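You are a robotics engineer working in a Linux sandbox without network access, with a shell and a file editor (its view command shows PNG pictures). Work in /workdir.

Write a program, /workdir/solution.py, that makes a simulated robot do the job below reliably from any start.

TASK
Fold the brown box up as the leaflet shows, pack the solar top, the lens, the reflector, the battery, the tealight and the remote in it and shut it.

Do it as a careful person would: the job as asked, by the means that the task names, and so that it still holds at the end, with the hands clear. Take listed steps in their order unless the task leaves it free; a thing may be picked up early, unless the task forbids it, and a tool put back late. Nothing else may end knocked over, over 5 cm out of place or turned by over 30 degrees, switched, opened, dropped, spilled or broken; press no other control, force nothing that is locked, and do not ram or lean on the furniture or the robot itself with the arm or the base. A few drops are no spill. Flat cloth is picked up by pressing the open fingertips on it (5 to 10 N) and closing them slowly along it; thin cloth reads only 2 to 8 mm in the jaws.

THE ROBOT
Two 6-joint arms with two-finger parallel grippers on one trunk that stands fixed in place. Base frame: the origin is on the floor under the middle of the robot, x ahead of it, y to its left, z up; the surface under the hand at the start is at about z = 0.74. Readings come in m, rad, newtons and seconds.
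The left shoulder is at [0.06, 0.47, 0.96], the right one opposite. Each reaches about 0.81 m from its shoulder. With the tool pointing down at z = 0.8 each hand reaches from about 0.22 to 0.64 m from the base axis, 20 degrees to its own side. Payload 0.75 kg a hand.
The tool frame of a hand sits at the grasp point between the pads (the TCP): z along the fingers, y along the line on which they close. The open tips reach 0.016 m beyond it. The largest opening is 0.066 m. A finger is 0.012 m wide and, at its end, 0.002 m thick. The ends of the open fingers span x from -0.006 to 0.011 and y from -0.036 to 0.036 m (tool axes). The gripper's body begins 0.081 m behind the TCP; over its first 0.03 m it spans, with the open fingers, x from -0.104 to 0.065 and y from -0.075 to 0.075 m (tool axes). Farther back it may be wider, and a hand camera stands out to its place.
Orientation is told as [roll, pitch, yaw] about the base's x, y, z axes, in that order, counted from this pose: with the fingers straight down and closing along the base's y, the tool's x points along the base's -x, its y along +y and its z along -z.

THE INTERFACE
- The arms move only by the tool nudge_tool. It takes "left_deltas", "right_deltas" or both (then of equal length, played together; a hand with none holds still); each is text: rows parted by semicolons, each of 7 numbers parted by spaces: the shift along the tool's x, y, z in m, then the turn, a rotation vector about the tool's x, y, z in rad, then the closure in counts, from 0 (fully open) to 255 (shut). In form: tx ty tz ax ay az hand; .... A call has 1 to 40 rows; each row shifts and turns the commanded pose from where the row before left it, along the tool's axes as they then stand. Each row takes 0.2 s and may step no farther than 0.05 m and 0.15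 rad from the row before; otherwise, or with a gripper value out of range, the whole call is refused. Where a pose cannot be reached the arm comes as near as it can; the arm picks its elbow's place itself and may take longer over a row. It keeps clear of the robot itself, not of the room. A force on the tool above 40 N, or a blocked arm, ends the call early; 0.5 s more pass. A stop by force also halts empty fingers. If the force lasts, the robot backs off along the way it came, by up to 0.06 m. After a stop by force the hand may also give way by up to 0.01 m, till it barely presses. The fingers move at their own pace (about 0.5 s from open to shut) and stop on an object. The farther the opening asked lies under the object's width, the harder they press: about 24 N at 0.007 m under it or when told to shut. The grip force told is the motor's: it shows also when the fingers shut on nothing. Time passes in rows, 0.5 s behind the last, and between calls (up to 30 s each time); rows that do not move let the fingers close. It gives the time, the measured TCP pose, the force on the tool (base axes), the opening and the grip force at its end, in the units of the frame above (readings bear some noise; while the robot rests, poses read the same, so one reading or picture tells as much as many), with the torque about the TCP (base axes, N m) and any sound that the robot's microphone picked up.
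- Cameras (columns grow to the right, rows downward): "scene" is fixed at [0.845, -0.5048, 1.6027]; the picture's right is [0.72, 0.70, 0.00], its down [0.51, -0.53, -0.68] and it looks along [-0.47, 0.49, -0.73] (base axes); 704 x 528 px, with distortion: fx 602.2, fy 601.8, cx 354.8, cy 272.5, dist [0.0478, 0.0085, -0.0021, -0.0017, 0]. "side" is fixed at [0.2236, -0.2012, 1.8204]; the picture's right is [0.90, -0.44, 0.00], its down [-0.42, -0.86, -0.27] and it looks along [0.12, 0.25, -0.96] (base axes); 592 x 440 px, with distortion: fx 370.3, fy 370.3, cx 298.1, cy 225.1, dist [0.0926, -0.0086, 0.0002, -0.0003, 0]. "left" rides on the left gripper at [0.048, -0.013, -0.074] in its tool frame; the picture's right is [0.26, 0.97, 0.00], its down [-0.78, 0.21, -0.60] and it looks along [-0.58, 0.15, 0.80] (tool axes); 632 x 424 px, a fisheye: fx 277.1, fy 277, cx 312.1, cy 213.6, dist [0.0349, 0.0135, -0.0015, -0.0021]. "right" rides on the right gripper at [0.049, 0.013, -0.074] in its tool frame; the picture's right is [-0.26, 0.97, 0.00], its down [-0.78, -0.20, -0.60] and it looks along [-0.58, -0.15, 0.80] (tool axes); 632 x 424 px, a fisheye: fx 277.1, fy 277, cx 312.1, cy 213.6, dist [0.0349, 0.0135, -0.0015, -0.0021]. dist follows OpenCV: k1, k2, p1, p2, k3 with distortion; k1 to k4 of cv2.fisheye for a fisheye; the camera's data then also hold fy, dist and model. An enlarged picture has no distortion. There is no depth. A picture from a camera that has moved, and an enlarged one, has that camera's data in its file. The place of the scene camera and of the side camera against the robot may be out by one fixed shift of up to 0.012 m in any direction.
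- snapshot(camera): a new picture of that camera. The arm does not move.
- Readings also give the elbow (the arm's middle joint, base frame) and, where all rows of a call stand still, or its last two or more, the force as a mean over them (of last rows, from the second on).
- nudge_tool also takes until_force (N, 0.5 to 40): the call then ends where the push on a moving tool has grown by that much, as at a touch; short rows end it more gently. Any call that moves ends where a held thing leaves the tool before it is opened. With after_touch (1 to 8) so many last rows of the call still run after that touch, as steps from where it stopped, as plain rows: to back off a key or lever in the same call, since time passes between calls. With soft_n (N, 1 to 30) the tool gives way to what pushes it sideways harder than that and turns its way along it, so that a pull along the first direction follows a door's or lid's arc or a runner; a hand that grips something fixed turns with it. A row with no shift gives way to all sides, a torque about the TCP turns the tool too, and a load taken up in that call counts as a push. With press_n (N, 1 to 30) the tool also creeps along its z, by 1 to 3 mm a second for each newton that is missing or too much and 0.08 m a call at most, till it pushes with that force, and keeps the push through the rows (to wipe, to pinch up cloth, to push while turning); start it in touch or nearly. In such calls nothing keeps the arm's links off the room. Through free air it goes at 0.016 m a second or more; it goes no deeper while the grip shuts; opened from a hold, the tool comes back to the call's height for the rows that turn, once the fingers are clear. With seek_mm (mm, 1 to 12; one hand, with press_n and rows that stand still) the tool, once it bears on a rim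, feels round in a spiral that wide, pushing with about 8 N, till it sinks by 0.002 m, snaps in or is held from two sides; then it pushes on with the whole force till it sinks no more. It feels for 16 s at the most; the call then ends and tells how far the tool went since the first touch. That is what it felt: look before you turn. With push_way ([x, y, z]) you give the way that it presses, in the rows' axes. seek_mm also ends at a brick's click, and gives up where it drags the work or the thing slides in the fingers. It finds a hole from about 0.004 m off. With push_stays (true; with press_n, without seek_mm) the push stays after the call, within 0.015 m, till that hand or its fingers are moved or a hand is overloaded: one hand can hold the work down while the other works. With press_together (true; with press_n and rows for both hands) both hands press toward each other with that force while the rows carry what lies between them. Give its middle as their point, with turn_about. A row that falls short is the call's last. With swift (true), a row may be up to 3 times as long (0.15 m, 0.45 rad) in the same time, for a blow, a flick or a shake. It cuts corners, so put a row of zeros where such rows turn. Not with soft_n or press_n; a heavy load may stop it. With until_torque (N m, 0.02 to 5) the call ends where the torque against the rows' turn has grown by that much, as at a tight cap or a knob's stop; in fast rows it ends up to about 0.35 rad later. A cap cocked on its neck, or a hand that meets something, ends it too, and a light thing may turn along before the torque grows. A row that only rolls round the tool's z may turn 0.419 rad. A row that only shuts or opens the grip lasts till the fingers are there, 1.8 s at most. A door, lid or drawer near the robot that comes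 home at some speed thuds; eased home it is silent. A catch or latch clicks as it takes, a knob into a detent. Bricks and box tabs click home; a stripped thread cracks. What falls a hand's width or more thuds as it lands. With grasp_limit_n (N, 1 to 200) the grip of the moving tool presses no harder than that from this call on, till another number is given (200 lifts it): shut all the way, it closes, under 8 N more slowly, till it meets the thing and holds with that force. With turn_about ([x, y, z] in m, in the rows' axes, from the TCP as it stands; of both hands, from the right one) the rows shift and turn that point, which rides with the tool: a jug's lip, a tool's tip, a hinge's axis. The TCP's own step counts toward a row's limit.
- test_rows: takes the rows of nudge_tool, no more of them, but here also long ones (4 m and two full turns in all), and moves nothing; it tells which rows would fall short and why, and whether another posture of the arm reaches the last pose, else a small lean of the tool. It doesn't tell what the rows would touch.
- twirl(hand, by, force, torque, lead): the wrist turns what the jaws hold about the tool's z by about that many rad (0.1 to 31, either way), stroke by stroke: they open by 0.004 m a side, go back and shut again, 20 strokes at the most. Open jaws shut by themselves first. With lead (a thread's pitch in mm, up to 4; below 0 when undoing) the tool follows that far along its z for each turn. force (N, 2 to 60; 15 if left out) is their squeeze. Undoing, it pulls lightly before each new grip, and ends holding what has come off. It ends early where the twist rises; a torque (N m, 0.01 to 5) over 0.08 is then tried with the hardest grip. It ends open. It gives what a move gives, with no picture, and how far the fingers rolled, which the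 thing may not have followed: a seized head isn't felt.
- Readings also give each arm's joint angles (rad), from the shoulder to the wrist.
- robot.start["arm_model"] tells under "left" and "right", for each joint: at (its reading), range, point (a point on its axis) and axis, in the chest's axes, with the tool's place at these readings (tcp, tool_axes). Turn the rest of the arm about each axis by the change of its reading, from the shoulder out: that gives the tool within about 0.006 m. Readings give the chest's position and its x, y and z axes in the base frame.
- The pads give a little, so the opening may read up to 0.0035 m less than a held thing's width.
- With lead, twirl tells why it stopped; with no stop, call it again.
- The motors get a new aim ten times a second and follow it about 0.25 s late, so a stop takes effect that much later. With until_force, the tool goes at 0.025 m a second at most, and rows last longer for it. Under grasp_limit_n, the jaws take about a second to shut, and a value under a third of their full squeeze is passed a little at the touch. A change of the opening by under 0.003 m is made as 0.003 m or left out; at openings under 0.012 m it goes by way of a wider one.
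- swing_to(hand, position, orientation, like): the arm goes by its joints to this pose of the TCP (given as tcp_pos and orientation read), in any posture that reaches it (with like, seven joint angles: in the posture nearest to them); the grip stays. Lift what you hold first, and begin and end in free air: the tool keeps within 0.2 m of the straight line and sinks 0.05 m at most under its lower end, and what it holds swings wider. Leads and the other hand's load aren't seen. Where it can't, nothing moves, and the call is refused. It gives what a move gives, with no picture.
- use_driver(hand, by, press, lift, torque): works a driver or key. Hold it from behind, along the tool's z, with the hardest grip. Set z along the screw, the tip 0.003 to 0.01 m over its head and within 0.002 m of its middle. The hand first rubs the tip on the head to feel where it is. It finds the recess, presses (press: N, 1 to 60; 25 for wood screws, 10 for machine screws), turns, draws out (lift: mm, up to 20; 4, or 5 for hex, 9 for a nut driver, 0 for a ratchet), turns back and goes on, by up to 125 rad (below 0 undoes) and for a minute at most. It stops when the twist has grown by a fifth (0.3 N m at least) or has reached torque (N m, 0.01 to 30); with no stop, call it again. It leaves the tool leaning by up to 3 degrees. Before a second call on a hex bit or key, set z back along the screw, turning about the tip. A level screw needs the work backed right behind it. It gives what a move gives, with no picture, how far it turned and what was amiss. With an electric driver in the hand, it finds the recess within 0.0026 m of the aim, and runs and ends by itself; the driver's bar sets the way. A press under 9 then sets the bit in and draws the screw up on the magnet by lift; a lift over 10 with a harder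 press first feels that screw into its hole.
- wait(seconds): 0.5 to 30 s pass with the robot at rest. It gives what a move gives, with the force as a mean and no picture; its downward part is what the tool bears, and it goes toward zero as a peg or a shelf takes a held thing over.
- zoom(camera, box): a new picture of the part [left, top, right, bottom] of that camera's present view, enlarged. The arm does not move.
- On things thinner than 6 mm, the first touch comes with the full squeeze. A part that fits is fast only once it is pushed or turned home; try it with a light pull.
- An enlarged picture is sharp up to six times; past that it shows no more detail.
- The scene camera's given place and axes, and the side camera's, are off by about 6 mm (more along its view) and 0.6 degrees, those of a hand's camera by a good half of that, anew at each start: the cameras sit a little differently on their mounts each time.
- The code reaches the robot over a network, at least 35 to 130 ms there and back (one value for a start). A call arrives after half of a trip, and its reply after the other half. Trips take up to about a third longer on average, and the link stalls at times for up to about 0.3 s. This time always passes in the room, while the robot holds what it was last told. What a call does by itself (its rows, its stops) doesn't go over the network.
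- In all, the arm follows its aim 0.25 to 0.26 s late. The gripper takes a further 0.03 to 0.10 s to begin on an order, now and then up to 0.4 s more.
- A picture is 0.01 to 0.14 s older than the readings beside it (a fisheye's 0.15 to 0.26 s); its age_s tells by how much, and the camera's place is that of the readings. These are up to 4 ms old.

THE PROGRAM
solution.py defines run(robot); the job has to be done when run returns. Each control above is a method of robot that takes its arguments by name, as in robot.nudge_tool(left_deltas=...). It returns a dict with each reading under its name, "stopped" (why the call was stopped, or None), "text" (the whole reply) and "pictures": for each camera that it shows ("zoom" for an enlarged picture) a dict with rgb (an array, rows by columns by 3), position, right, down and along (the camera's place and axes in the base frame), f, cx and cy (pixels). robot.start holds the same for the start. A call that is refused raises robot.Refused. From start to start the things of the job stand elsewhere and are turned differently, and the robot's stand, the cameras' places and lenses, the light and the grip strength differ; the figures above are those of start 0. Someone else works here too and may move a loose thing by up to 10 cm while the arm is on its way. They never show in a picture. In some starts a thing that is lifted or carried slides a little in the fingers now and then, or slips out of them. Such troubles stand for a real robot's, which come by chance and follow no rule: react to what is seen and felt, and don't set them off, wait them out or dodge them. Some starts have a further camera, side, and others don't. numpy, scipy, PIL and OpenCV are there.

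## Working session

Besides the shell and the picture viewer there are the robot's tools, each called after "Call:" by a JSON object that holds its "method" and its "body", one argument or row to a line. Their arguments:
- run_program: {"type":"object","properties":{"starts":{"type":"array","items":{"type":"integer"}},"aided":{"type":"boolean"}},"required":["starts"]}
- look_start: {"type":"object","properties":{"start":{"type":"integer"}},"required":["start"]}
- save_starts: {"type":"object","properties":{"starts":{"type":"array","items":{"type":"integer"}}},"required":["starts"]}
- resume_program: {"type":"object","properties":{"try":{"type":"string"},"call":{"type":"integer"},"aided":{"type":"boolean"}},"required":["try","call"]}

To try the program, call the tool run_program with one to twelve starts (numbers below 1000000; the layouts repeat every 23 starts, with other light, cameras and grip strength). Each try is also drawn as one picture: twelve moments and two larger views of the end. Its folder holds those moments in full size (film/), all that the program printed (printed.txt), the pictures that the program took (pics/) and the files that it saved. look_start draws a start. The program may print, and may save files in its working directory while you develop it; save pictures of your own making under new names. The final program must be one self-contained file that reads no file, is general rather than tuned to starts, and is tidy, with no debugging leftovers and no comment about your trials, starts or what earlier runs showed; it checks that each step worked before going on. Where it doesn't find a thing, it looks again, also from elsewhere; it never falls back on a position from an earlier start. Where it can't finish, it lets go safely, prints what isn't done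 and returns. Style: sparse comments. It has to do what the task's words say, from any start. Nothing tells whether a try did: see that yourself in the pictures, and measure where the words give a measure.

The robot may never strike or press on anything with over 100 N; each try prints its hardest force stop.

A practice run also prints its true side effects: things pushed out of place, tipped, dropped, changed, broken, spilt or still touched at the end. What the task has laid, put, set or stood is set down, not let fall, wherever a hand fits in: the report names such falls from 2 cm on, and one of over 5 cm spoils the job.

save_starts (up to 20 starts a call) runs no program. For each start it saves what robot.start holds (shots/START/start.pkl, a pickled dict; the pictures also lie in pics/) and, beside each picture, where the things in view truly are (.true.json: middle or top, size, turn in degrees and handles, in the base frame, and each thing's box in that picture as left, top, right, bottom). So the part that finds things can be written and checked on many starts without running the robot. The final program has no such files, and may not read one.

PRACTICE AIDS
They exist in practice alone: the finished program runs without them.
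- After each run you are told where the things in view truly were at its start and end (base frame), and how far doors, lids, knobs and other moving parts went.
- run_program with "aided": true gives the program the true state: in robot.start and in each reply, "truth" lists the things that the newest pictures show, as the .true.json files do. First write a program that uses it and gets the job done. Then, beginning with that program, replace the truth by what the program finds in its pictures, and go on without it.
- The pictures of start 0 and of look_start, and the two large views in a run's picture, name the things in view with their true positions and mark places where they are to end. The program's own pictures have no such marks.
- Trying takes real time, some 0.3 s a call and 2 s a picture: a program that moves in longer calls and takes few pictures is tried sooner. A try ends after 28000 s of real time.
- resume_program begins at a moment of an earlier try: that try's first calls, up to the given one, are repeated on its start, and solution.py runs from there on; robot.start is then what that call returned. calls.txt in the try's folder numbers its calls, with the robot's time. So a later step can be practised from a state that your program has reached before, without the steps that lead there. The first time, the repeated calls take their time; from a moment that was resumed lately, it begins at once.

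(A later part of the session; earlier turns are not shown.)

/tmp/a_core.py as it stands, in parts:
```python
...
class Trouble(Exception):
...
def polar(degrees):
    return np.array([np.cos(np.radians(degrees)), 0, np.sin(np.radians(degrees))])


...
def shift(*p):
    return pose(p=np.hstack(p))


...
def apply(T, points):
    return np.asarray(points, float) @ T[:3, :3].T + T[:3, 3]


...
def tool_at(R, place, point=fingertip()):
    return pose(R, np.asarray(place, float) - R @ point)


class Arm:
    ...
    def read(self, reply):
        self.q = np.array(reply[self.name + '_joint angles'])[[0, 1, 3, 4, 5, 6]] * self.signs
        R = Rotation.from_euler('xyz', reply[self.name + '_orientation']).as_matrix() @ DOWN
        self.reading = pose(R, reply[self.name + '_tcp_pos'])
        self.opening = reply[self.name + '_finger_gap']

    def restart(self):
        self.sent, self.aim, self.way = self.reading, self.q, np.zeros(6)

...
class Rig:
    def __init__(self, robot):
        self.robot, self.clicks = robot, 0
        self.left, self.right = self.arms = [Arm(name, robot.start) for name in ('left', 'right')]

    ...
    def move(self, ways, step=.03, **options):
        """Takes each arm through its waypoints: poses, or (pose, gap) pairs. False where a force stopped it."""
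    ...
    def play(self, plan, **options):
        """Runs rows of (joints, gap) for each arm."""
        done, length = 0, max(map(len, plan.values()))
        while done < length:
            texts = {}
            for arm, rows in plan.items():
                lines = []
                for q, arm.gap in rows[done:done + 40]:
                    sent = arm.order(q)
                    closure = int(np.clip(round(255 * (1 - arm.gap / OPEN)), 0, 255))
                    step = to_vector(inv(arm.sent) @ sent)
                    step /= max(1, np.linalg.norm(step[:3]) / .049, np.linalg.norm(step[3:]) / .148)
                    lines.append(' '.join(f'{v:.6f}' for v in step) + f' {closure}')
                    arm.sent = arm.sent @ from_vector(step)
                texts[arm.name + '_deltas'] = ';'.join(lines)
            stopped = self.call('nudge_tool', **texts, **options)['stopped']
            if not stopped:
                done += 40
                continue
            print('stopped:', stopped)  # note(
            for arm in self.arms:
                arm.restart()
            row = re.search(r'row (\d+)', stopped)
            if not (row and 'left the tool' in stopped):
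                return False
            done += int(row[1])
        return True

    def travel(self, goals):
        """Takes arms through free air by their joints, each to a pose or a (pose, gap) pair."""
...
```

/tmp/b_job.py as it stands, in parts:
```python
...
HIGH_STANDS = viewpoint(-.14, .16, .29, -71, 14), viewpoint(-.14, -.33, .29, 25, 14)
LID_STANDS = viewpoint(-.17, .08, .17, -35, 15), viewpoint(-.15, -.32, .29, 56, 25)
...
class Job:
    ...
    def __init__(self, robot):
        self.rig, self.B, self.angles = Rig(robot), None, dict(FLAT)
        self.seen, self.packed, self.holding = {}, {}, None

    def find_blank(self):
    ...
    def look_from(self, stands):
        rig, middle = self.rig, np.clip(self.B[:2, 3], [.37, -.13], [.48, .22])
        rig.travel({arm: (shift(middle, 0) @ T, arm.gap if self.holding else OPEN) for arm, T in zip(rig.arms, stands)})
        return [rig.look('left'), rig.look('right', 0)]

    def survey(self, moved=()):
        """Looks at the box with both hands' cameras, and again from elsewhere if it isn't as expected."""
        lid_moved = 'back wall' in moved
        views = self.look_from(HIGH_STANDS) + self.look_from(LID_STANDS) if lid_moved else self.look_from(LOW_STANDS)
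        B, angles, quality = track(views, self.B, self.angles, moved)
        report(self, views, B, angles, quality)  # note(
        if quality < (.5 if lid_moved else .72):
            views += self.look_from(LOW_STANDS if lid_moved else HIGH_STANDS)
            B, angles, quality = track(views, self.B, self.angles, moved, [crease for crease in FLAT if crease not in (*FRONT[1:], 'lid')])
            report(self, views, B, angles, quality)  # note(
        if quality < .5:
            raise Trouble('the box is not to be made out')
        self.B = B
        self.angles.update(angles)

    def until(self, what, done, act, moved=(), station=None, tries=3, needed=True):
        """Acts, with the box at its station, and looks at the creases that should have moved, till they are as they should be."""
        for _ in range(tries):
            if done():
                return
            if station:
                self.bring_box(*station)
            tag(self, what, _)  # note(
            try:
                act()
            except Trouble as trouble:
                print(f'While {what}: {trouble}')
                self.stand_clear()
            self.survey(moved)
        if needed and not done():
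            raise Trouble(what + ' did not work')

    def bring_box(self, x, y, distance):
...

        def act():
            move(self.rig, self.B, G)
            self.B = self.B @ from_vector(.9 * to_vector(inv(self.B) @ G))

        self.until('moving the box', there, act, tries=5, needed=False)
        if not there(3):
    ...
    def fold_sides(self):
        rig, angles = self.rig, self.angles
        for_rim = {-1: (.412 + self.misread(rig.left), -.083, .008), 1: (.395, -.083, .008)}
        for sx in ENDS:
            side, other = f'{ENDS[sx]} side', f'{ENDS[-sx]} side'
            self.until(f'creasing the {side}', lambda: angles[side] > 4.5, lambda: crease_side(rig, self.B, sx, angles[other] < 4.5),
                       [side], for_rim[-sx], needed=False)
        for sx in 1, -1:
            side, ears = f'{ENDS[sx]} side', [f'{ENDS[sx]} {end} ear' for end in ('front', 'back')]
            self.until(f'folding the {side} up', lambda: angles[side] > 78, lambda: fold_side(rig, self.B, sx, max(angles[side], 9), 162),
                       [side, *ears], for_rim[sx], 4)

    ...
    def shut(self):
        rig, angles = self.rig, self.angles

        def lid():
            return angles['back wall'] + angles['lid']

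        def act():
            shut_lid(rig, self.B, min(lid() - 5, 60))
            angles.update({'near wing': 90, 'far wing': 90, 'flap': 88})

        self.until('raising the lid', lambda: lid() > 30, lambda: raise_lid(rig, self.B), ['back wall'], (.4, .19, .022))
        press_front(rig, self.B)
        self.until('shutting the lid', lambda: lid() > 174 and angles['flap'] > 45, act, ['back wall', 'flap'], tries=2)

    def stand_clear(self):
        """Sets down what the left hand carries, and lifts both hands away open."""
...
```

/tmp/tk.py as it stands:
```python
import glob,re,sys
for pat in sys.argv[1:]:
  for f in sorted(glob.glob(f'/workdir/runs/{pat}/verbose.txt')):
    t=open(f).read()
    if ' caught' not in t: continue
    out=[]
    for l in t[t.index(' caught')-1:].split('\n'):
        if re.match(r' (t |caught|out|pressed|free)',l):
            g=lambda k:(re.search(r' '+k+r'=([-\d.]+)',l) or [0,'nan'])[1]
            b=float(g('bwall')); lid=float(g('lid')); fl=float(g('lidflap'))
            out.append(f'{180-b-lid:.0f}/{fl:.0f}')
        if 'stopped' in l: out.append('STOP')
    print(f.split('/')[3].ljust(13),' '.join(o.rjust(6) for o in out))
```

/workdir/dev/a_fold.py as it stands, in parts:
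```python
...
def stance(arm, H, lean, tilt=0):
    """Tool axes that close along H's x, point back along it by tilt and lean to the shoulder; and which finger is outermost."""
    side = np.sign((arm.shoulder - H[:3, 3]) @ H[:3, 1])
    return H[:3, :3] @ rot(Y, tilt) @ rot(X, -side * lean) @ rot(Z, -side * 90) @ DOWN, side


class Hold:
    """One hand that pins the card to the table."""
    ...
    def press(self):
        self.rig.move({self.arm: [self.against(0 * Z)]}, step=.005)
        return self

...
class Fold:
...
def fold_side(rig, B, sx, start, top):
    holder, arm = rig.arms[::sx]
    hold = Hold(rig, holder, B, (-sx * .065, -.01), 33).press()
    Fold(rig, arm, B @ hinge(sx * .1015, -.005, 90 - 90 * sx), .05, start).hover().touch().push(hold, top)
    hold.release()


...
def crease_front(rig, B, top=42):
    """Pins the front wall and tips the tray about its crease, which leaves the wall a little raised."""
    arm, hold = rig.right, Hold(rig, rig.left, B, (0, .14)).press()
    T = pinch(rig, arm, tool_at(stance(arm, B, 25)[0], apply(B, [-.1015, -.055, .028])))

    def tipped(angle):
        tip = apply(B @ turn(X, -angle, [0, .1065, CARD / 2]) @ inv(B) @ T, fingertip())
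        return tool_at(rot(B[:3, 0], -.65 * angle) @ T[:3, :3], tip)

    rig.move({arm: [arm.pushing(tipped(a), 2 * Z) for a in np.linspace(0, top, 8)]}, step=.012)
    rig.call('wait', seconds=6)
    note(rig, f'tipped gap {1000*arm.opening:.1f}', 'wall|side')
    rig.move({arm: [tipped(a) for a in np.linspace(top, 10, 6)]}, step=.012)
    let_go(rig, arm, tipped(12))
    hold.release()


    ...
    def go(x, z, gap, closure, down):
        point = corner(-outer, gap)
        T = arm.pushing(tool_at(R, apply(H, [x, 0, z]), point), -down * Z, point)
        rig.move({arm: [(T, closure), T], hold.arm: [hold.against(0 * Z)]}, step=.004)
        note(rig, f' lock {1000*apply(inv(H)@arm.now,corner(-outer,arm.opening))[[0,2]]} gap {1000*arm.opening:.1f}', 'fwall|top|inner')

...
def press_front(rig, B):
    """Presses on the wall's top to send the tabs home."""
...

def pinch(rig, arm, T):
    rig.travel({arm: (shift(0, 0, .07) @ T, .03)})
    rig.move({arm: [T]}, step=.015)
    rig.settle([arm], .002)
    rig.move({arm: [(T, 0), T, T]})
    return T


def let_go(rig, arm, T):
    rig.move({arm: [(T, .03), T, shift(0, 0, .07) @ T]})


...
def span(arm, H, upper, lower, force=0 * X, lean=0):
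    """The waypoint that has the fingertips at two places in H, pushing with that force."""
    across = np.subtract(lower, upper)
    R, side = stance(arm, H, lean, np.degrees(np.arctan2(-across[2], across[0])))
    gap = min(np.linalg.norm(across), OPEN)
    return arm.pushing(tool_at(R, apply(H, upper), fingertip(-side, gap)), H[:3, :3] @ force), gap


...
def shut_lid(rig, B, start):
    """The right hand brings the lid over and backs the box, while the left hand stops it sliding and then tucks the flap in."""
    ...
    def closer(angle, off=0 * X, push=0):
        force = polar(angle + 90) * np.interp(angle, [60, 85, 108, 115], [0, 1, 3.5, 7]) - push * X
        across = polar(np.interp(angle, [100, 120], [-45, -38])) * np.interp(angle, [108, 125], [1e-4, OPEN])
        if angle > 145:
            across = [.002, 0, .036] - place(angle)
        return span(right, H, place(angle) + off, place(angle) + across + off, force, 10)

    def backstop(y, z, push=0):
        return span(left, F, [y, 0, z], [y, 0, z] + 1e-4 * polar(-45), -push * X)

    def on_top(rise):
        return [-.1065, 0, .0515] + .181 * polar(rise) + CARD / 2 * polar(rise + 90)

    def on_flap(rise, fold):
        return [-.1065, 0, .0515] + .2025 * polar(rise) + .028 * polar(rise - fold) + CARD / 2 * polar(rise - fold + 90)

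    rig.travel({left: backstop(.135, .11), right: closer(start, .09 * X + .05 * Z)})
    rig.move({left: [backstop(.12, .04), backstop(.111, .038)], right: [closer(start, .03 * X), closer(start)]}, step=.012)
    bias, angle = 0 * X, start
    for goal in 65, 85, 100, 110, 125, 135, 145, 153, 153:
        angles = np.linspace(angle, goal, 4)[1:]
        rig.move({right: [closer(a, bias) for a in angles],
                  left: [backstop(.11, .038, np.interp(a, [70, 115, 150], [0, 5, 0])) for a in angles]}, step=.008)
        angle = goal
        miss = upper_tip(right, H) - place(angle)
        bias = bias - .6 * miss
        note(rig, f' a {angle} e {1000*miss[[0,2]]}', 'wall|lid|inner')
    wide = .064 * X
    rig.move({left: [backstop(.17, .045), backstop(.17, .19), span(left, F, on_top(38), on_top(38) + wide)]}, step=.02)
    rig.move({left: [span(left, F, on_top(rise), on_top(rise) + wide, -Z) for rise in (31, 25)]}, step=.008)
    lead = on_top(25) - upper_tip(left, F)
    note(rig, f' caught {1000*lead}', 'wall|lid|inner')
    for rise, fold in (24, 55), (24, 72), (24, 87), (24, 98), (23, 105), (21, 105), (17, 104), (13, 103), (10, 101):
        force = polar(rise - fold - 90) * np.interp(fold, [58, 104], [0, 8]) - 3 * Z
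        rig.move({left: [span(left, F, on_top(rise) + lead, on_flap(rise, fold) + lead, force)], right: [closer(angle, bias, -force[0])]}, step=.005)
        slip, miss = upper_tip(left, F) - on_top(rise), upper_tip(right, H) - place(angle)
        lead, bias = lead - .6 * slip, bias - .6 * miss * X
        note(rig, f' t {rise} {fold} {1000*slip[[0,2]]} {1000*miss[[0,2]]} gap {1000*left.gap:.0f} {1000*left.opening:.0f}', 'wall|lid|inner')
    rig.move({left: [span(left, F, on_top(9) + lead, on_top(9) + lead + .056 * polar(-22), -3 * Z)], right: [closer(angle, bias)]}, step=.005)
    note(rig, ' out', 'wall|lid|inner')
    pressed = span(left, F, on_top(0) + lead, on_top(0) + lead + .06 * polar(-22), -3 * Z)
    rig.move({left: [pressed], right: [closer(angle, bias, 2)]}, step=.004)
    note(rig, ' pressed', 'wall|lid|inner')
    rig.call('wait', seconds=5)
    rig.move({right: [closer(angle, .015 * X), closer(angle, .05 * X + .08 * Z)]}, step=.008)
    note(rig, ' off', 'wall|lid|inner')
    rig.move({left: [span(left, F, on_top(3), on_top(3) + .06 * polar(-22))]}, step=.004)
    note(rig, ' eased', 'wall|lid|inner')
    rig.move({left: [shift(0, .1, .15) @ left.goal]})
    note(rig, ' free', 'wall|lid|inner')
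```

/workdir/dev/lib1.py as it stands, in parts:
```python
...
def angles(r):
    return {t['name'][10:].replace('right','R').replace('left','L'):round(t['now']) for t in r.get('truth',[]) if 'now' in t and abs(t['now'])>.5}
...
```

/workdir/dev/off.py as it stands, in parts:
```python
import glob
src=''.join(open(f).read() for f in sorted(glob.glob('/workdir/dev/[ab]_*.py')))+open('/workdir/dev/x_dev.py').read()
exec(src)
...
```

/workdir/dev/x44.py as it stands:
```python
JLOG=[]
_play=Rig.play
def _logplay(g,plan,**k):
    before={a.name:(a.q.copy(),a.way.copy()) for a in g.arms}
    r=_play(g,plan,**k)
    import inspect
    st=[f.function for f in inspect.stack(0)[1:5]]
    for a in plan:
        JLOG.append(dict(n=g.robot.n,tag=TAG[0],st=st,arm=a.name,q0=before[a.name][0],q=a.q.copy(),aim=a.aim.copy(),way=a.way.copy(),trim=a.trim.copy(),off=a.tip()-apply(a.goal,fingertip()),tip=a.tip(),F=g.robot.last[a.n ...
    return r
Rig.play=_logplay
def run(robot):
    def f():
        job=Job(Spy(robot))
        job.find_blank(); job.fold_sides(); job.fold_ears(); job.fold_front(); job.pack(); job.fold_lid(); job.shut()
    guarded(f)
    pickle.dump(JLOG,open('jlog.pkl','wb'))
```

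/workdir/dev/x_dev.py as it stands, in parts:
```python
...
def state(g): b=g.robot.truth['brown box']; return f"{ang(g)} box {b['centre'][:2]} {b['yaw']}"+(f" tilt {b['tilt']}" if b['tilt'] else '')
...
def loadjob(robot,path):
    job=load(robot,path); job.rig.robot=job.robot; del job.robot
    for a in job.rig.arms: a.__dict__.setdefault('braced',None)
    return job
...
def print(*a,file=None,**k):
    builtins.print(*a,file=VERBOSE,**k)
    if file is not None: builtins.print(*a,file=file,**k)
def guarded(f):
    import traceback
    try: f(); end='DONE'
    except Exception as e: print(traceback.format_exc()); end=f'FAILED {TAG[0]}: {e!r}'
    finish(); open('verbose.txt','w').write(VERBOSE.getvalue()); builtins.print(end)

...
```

```bash
cd /workdir; python3 - <<'E'
def sub(p,*pairs):
    s=open(p).read()
    for a,b in pairs:
        assert s.count(a)==1,(s.count(a),a); s=s.replace(a,b)
    open(p,'w').write(s)
sub('dev/a_core.py',
 ("self.robot, self.clicks = robot, 0","self.robot, self.clicks, self.stops = robot, 0, 0"),
 ("""'left the tool' in stopped):
                return False""","""'left the tool' in stopped):
                self.stops += 1
                return False"""))
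sub('dev/a_fold.py',
 ('''    """Pins the front wall and tips the tray about its crease, which leaves the wall a little raised."""
    arm, hold = rig.right, Hold(rig, rig.left, B, (0, .14)).press()
    T = pinch(rig, arm, tool_at(stance(arm, B, 25)[0], apply(B, [-.1015, -.055, .028])))
''','''    """Pins the front wall, stands both sides straight and tips the tray about the wall's crease, which leaves the wall a little raised."""
    arm, hold = rig.right, Hold(rig, rig.left, B, (0, .14)).press()
    far, near = (tool_at(stance(arm, B, 25)[0], apply(B, [x, -.055, .028])) for x in (.1, -.1015))
    let_go(rig, arm, pinch(rig, arm, far, .04))
    T = pinch(rig, arm, near, .04)
'''),
 ('''def pinch(rig, arm, T):
    rig.travel({arm: (shift(0, 0, .07) @ T, .03)})''','''def pinch(rig, arm, T, gap=.03):
    rig.travel({arm: (shift(0, 0, .07) @ T, gap)})'''),
 ('''    rig.travel({left: backstop(.135, .11), right: closer(start, .09 * X + .05 * Z)})
    rig.move({left: [backstop(.12, .04), backstop(.111, .038)], right: [closer(start, .03 * X), closer(start)]}, step=.012)
''','''    def go(ways, step):
        if not rig.move(ways, step=step):
            raise Trouble('the lid is jammed')

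    rig.travel({left: backstop(.135, .11), right: closer(start, .09 * X + .05 * Z)})
    go({left: [backstop(.12, .04), backstop(.111, .038)], right: [closer(start, .03 * X), closer(start)]}, .012)
'''),
 ('''        rig.move({right: [closer(a, bias) for a in angles],
                  left: [backstop(.11, .038, np.interp(a, [70, 115, 150], [0, 5, 0])) for a in angles]}, step=.008)
''','''        go({right: [closer(a, bias) for a in angles], left: [backstop(.11, .038, np.interp(a, [70, 115, 150], [0, 5, 0])) for a in angles]}, .008)
'''),
 ("rig.move({left: [backstop(.17, .045), backstop(.17, .19), span(left, F, on_top(38), on_top(38) + wide)]}, step=.02)","go({left: [backstop(.17, .045), backstop(.17, .19), span(left, F, on_top(38), on_top(38) + wide)]}, .02)"),
 ("rig.move({left: [span(left, F, on_top(rise), on_top(rise) + wide, -Z) for rise in (31, 25)]}, step=.008)","go({left: [span(left, F, on_top(rise), on_top(rise) + wide, -Z) for rise in (31, 25)]}, .008)"),
 ("rig.move({left: [span(left, F, on_top(rise) + lead, on_flap(rise, fold) + lead, force)], right: [closer(angle, bias, -force[0])]}, step=.005)","go({left: [span(left, F, on_top(rise) + lead, on_flap(rise, fold) + lead, force)], right: [closer(angle, bias, -force[0])]}, .005)"),
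 ("rig.move({left: [span(left, F, on_top(9) + lead, on_top(9) + lead + .056 * polar(-22), -3 * Z)], right: [closer(angle, bias)]}, step=.005)","go({left: [span(left, F, on_top(9) + lead, on_top(9) + lead + .056 * polar(-22), -3 * Z)], right: [closer(angle, bias)]}, .005)"),
 ("rig.move({left: [pressed], right: [closer(angle, bias, 2)]}, step=.004)","go({left: [pressed], right: [closer(angle, bias, 2)]}, .004)"))
sub('dev/b_job.py',
 ("self.seen, self.packed, self.holding = {}, {}, None","self.seen, self.packed, self.holding = {}, {}, None\n        self.cut_short = False"),
 ("""        lid_moved = 'back wall' in moved
        views = self.look_from(HIGH_STANDS) + self.look_from(LID_STANDS) if lid_moved else""","""        lid_up = 'back wall' in moved or self.angles['back wall'] > 20
        views = self.look_from(HIGH_STANDS) + self.look_from(LID_STANDS) if lid_up else"""),
 ("(.5 if lid_moved else .72)","(.5 if lid_up else .72)"),("LOW_STANDS if lid_moved else HIGH","LOW_STANDS if lid_up else HIGH"),
 ("""            try:
                act()
""","""            stops = self.rig.stops
            try:
                act()
"""),
 ("""                self.stand_clear()
            self.survey(moved)""","""                self.stand_clear()
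            self.cut_short = self.rig.stops > stops
            self.survey(moved)"""),
 ("""            self.until(f'folding the {side} up', lambda: angles[side] > 78, lambda: fold_side(rig, self.B, sx, max(angles[side], 9), 162),
                       [side, *ears], for_rim[sx], 4)""","""            self.until(f'folding the {side} up', lambda: angles[side] > (87 if self.cut_short else 79),
                       lambda: fold_side(rig, self.B, sx, max(angles[side], 9), 162), [side, *ears], for_rim[sx], 5)"""),
 ("""        def act():
            shut_lid(rig, self.B, min(lid() - 5, 60))""","""        def act():
            if lid() < 120:
                self.bring_box(.402, .192, .022)
                press_front(rig, self.B)
            shut_lid(rig, self.B, min(lid() - 5, 60))"""),
 ("""        press_front(rig, self.B)
        self.until('shutting the lid', lambda: lid() > 174 and angles['flap'] > 45, act, ['back wall', 'flap'], tries=2)""",
  """        self.until('shutting the lid', lambda: lid() > 174 and angles['flap'] > 45, act, ['back wall', 'flap'], tries=4)"""))
sub('dev/x_dev.py',("    for a in job.rig.arms: a.__dict__.setdefault('braced',None)","    job.rig.__dict__.setdefault('stops',0); job.__dict__.setdefault('cut_short',False)"))
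E
cat dev/off.py; python3 dev/dry.py 14 2>&1 | tail -22
grep -h -A1 '## raising the lid' runs/0{72,74,80,82}*/verbose.txt >/dev/null; grep -h 'raising the lid' runs/0{72,74,80,82}*/out.txt | sed 's/.*@//' | tr '\n' ' '
cat > dev/x47.py <<'E'
def adopt(robot,path):
    job=loadjob(robot,path)
    for a in job.rig.arms: a.read(robot.start); a.restart(); a.astray=True
    return job
def run(robot):
    def f():
        job=adopt(robot,'082_start132/c777')
        job.survey(['back wall','flap']); print(state(job.rig))
        job.shut()
    guarded(f)
E
dev/mk.sh x47.py
```

```text
import glob
src=''.join(open(f).read() for f in sorted(glob.glob('/workdir/dev/[ab]_*.py')))+open('/workdir/dev/x_dev.py').read()
exec(src)
np.set_printoptions(precision=3)
def start(s): return pickle.load(open(f'/workdir/shots/{s}/start.pkl','rb'))
class Fake:
    def __init__(s,n): s.start=start(n); s.Refused=Exception
def dist(arm,T): return np.linalg.norm(T[:3,3]-HAND*T[:3,2]-arm.shoulder)
  creasing the near side l.keep=0.017 r.leaflet=0.028
  creasing the far side l.keep=0.024
  folding the near side up l.keep=0.025
  creasing the front wall hands=0.025
  folding the front wall hands=0.025
  seating the tabs l.fore=0.042 r.keep=0.021
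  creasing the far wing l.joint=0.110
  folding the near wing in r.keep=0.025
  folding the flap in l.joint=0.112
560 calls
0.410,0.195,-0 0.408,0.204,2 0.402,0.195,2 0.398,0.197,0 0.412,0.204,-1 0.411,0.204,1 0.410,0.189,2 0.407,0.198,-0 0.414,0.197,2 0.406,0.202,1 0.404,0.200,-1 0.406,0.191,-1 0.412,0.195,1 0.413,0.194,1 0.403,0.200,2 0.404,0.199,0 0.405,0.199,0 0.411,0.192,1 0.407,0.193,-1 0.408,0.193,1 0.403,0.200,-0 0.406,0.202,1 0.407,0.200,0 0.405,0.200,0 0.405,0.196,0 
```

Call:
{"method": "resume_program", "body": {
  "try": "081_start132",
  "call": 832,
  "aided": true
}}

```text
start 132: the program ran to its end; ended at 2049 s after 151 calls; force stops 6, the hardest at 43 N; side effects: none; picture: runs/085_start132/film.png
truly, at the start (base frame, m): brown box middle [0.39, -0.06, 0.741], turned -154.0 degrees; solar top middle [0.317, 0.252, 0.75], turned -1.0 degrees; brown box inside top [0.391, -0.062, 0.743], turned -154.0 degrees; lens middle [0.291, 0.403, 0.751], turned -30.0 degrees; reflector middle [0.481, 0.204, 0.752], turned -30.0 degrees; battery middle [0.4, 0.375, 0.748], turned -4.0 degrees; tealight middle [0.468, 0.363, 0.753], turned -13.0 degrees; remote middle [0.555, 0.349, 0.748], turned -1.0 degrees; brown box front wall middle [0.332, 0.059, 0.741], turned to -0.0 degrees (shut 90.0, open 0.0); brown box right front ear middle [0.218, 0.003, 0.741], turned to -0.0 degrees (shut 90.0, open 0.0); brown box wall top middle [0.319, 0.084, 0.741], turned to -0.0 degrees (shut 90.0, open 0.0); brown box inner wall middle [0.307, 0.11, 0.741], turned to 0.0 degrees (shut 90.0, open 0.0); brown box right side middle [0.276, -0.116, 0.741], turned to 0.0 degrees (shut 90.0, open 0.0); brown box left front ear middle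 [0.446, 0.114, 0.741], turned to -0.0 degrees (shut 90.0, open 0.0); brown box left side middle [0.504, -0.005, 0.741], turned to 0.0 degrees (shut 90.0, open 0.0); brown box back wall middle [0.448, -0.179, 0.741], turned to -0.0 degrees (shut 90.0, open 0.0)
truly, at the end (base frame, m): brown box middle [0.441, 0.207, 0.741], turned -176.0 degrees; solar top middle [0.481, 0.164, 0.753], turned 7.0 degrees; brown box inside top [0.442, 0.205, 0.743], turned -176.0 degrees; lens middle [0.406, 0.158, 0.754], turned -120.0 degrees; reflector middle [0.482, 0.217, 0.755], turned -40.0 degrees; battery middle [0.399, 0.22, 0.751], turned -85.0 degrees; tealight middle [0.394, 0.269, 0.756], turned -54.0 degrees; remote middle [0.477, 0.278, 0.751], turned -86.0 degrees; brown box right front ear middle [0.363, 0.305, 0.766], turned to 89.6 degrees (shut 90.0, open 0.0); brown box right side middle [0.341, 0.2, 0.767], turned to 91.5 degrees (shut 90.0, open 0.0); brown box right lid wing middle [0.354, 0.114, 0.877], turned to 98.9 degrees (shut 90.0, open 0.0); brown box wall top middle [0.434, 0.31, 0.793], turned to 90.3 degrees (shut 90.0, open 0.0); brown box inner wall middle [0.434, 0.306, 0.767], turned to 88.9 degrees (shut 90.0, open 0.0); brown box front wall middle [0.434, 0.313, 0.767], turned to 89.5 degrees (shut 90.0, open 0.0); brown box lid flap middle [0.445, 0.151, 0.985], turned to 47.8 degrees (shut 90.0, open 0.0); brown box right back ear middle [0.377, 0.099, 0.766], turned to 90.7 degrees (shut 90.0, open 0.0)
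truly, parts that move: brown box front wall turns from 90 (shut) to 0 (open) degrees: -0 at the start, -0.1 to 91.1 on the way, 89.5 at the end; brown box right front ear turns from 90 (shut) to 0 (open) degrees: -0 at the start, -37.6 to 154.6 on the way, 89.6 at the end; brown box wall top turns from 90 (shut) to 0 (open) degrees: -0 at the start, -0 to 98.1 on the way, 90.3 at the end; brown box inner wall turns from 90 (shut) to 0 (open) degrees: 0 at the start, 0 to 109.5 on the way, 88.9 at the end; brown box right side turns from 90 (shut) to 0 (open) degrees: 0 at the start, 0 to 149 on the way, 91.5 at the end; brown box left front ear turns from 90 (shut) to 0 (open) degrees: -0 at the start, -34.4 to 153.3 on the way, 90 at the end; brown box left side turns from 90 (shut) to 0 (open) degrees: 0 at the start, 0 to 148.3 on the way, 91.5 at the end; brown box back wall turns from 90 (shut) to 0 (open) degrees: -0 at the start, -3.1 to 90.8 on the way, 53.4 at the end
FAILED shutting the lid: Trouble('shutting the lid did not work')
```

```bash
cd /workdir; python3 /tmp/tk.py '085*'; grep -v TEXT runs/085_start132/verbose.txt | sed 's/fwall=[0-9.]* walltop=[0-9.]* innerwall=[0-9.]* //' | cut -c1-140 | head -48
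```

```text
resync left [-0. -0.  0.  0. -0. -0.]
resync right [-0. -0. -0.  0. -0. -0.]
 q80 [-7 3 0.5] bwall=52/0 lid=52/0 flap=47/48 @0.413,0.191,-2
Nside=89.2 Nfear=89.6 Nlidwing=95.0 walltop=88.3 innerwall=90.8 fwall=89.4 lidflap=47.7 Nbear=88.5 box [0.42, 0.187] 177.0
## shutting the lid 0 call 787
shutting the lid  re-pressed walltop=89.3 innerwall=89.9 fwall=89.4 [0.42, 0.187] 177.0
 a 65 e [ 0.1 -1. ] walltop=89.3 innerwall=89.9 fwall=89.4 lidflap=47.7 lid=52.4 [0.42, 0.187] 177.0
 a 85 e [-1.3 -0. ] Nlidwing=95.0 walltop=89.3 innerwall=89.9 fwall=89.4 lidflap=47.7 lid=52.4 [0.42, 0.187] 177.0
 a 100 e [-0.9  2. ] Nlidwing=95.0 walltop=89.3 innerwall=89.9 fwall=89.4 lidflap=47.7 lid=55.2 [0.42, 0.187] 177.0
 a 110 e [-6.6 15. ] Nlidwing=95.0 walltop=89.2 innerwall=90.0 fwall=90.5 lid=61.1 bwall=63.1 [0.422, 0.188] 177.0
 a 125 e [1.  8.8] walltop=89.0 innerwall=90.2 fwall=90.5 lid=60.1 bwall=65.7 [0.427, 0.196] 178.0
 a 135 e [ 2.6 11.5] walltop=89.0 innerwall=90.2 fwall=90.5 lid=59.7 bwall=67.0 [0.429, 0.201] 178.0
stopped: stopped in row 4 (right hand): the force on the tool passed its limit at 40 N (the readings are from after the stop); the commanded
While shutting the lid: the lid is jammed
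resync left [-0. -0.  0.  0. -0. -0.]
resync right [ 0. -0.  0. -0. -0.  0.]
 q79 [-7 4 0.4] @0.430,0.207,0
## shutting the lid 1 call 816
shutting the lid 1## moving the box 0 call 816
moving the box  q84 [-7 2 1.0] @0.405,0.192,1
 re-pressed walltop=89.5 innerwall=89.7 fwall=89.4 [0.412, 0.19] -180.0
 a 65 e [ 0.4 -1.5] walltop=89.5 innerwall=89.7 fwall=89.4 lid=53.9 [0.412, 0.19] -180.0
 a 85 e [-2.3 -0.4] Nlidwing=95.4 walltop=89.5 innerwall=89.7 fwall=89.4 lidflap=47.8 lid=53.4 [0.412, 0.188] -179.0
 a 100 e [-1.5  2.3] Nlidwing=95.4 walltop=89.5 innerwall=89.7 fwall=89.4 lidflap=47.8 lid=55.9 [0.411, 0.186] -179.0
 a 110 e [-6.  16.5] Nlidwing=95.4 walltop=89.4 innerwall=89.8 fwall=90.5 lid=61.2 bwall=62.9 [0.413, 0.188] -179.0
 a 125 e [-3.9 17.5] walltop=89.4 innerwall=89.8 fwall=90.5 lid=60.2 bwall=65.8 [0.419, 0.196] -179.0
 a 135 e [-0.5 22.7] walltop=89.4 innerwall=89.8 fwall=90.5 lid=59.8 bwall=67.2 [0.42, 0.197] -178.0
stopped: stopped in row 5 (right hand): the force on the tool passed its limit at 40 N (the readings are from after the stop); the commanded
While shutting the lid: the lid is jammed
resync left [-0. -0.  0.  0. -0.  0.]
resync right [ 0. -0. -0. -0.  0.  0.]
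 q81 [-7 2 0.2] @0.420,0.197,3
## shutting the lid 2 call 855
shutting the lid 2## moving the box 0 call 855
moving the box  q84 [-7 2 0.5] @0.402,0.191,-1
 re-pressed walltop=91.6 innerwall=87.6 fwall=89.5 [0.409, 0.188] 179.0
 a 65 e [ 1.  -2.4] walltop=91.6 innerwall=87.6 fwall=89.5 lidflap=47.8 lid=53.4 [0.409, 0.188] 179.0
 a 85 e [-1.4 -0.9] Nlidwing=98.8 walltop=91.6 innerwall=87.6 fwall=89.5 lidflap=47.8 lid=53.3 [0.409, 0.187] 179.0
 a 100 e [-1.6  4.8] Nlidwing=98.8 walltop=91.5 innerwall=87.6 fwall=89.5 lidflap=47.8 lid=55.6 [0.409, 0.185] 179.0
 a 110 e [-7.3 16. ] Nlidwing=99.2 walltop=91.2 innerwall=88.0 fwall=90.5 lid=62.1 bwall=62.7 [0.411, 0.187] 180.0
 a 125 e [-2.2 16.5] walltop=91.2 innerwall=88.0 fwall=90.5 lid=61.6 bwall=64.9 [0.417, 0.194] 180.0
 a 135 e [ 1.4 18.7] walltop=91.2 innerwall=88.0 fwall=90.5 lid=61.4 bwall=66.3 [0.418, 0.196] -180.0
stopped: stopped in row 4 (right hand): the force on the tool passed its limit at 40 N (the readings are from after the stop); the commanded
While shutting the lid: the lid is jammed
resync left [-0. -0. -0.  0.  0. -0.]
resync right [ 0. -0. -0. -0.  0.  0.]
 q81 [-6 3 0.4] @0.417,0.198,1
## shutting the lid 3 call 898
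```

```bash
cd /workdir
python3 - <<'E'
def sub(p,*pairs):
    s=open(p).read()
    for a,b in pairs:
        assert s.count(a)==1,(s.count(a),a); s=s.replace(a,b)
    open(p,'w').write(s)
sub('dev/a_fold.py',
 ("if angle > 145:","if angle > 142:"),
 ("110, 125, 135, 145, 153, 153:","110, 125, 135, 142, 148, 148:"),
 ("    wide = .064 * X\n","    wide = .064 * polar(8)\n"),
 ("backstop(.17, .19), span(left, F, on_top(38), on_top(38) + wide)]","backstop(.17, .21), span(left, F, on_top(46), on_top(46) + wide)]"),
 ("for rise in (31, 25)]}, .008)\n    lead = on_top(25)","for rise in (36, 29)]}, .008)\n    lead = on_top(29)"),
 ("(24, 55), (24, 72), (24, 87), (24, 98), (23, 105), (21, 105), (17, 104), (13, 103), (10, 101):","(28, 55), (28, 72), (28, 87), (28, 98), (26, 105), (22, 105), (17, 104), (13, 103), (10, 101):"),
 ("[70, 115, 150], [0, 5, 0]","[70, 115, 147], [0, 5, 0]"))
sub('dev/b_job.py',("['back wall', 'flap'], tries=4)","['back wall', 'flap'], tries=2)"))
E
python3 dev/dry.py 14 2>&1 | tail -4; dev/mk.sh x44.py
```

```text
  creasing the far wing l.joint=0.110
  folding the near wing in r.keep=0.025
  folding the flap in l.joint=0.112
560 calls
```

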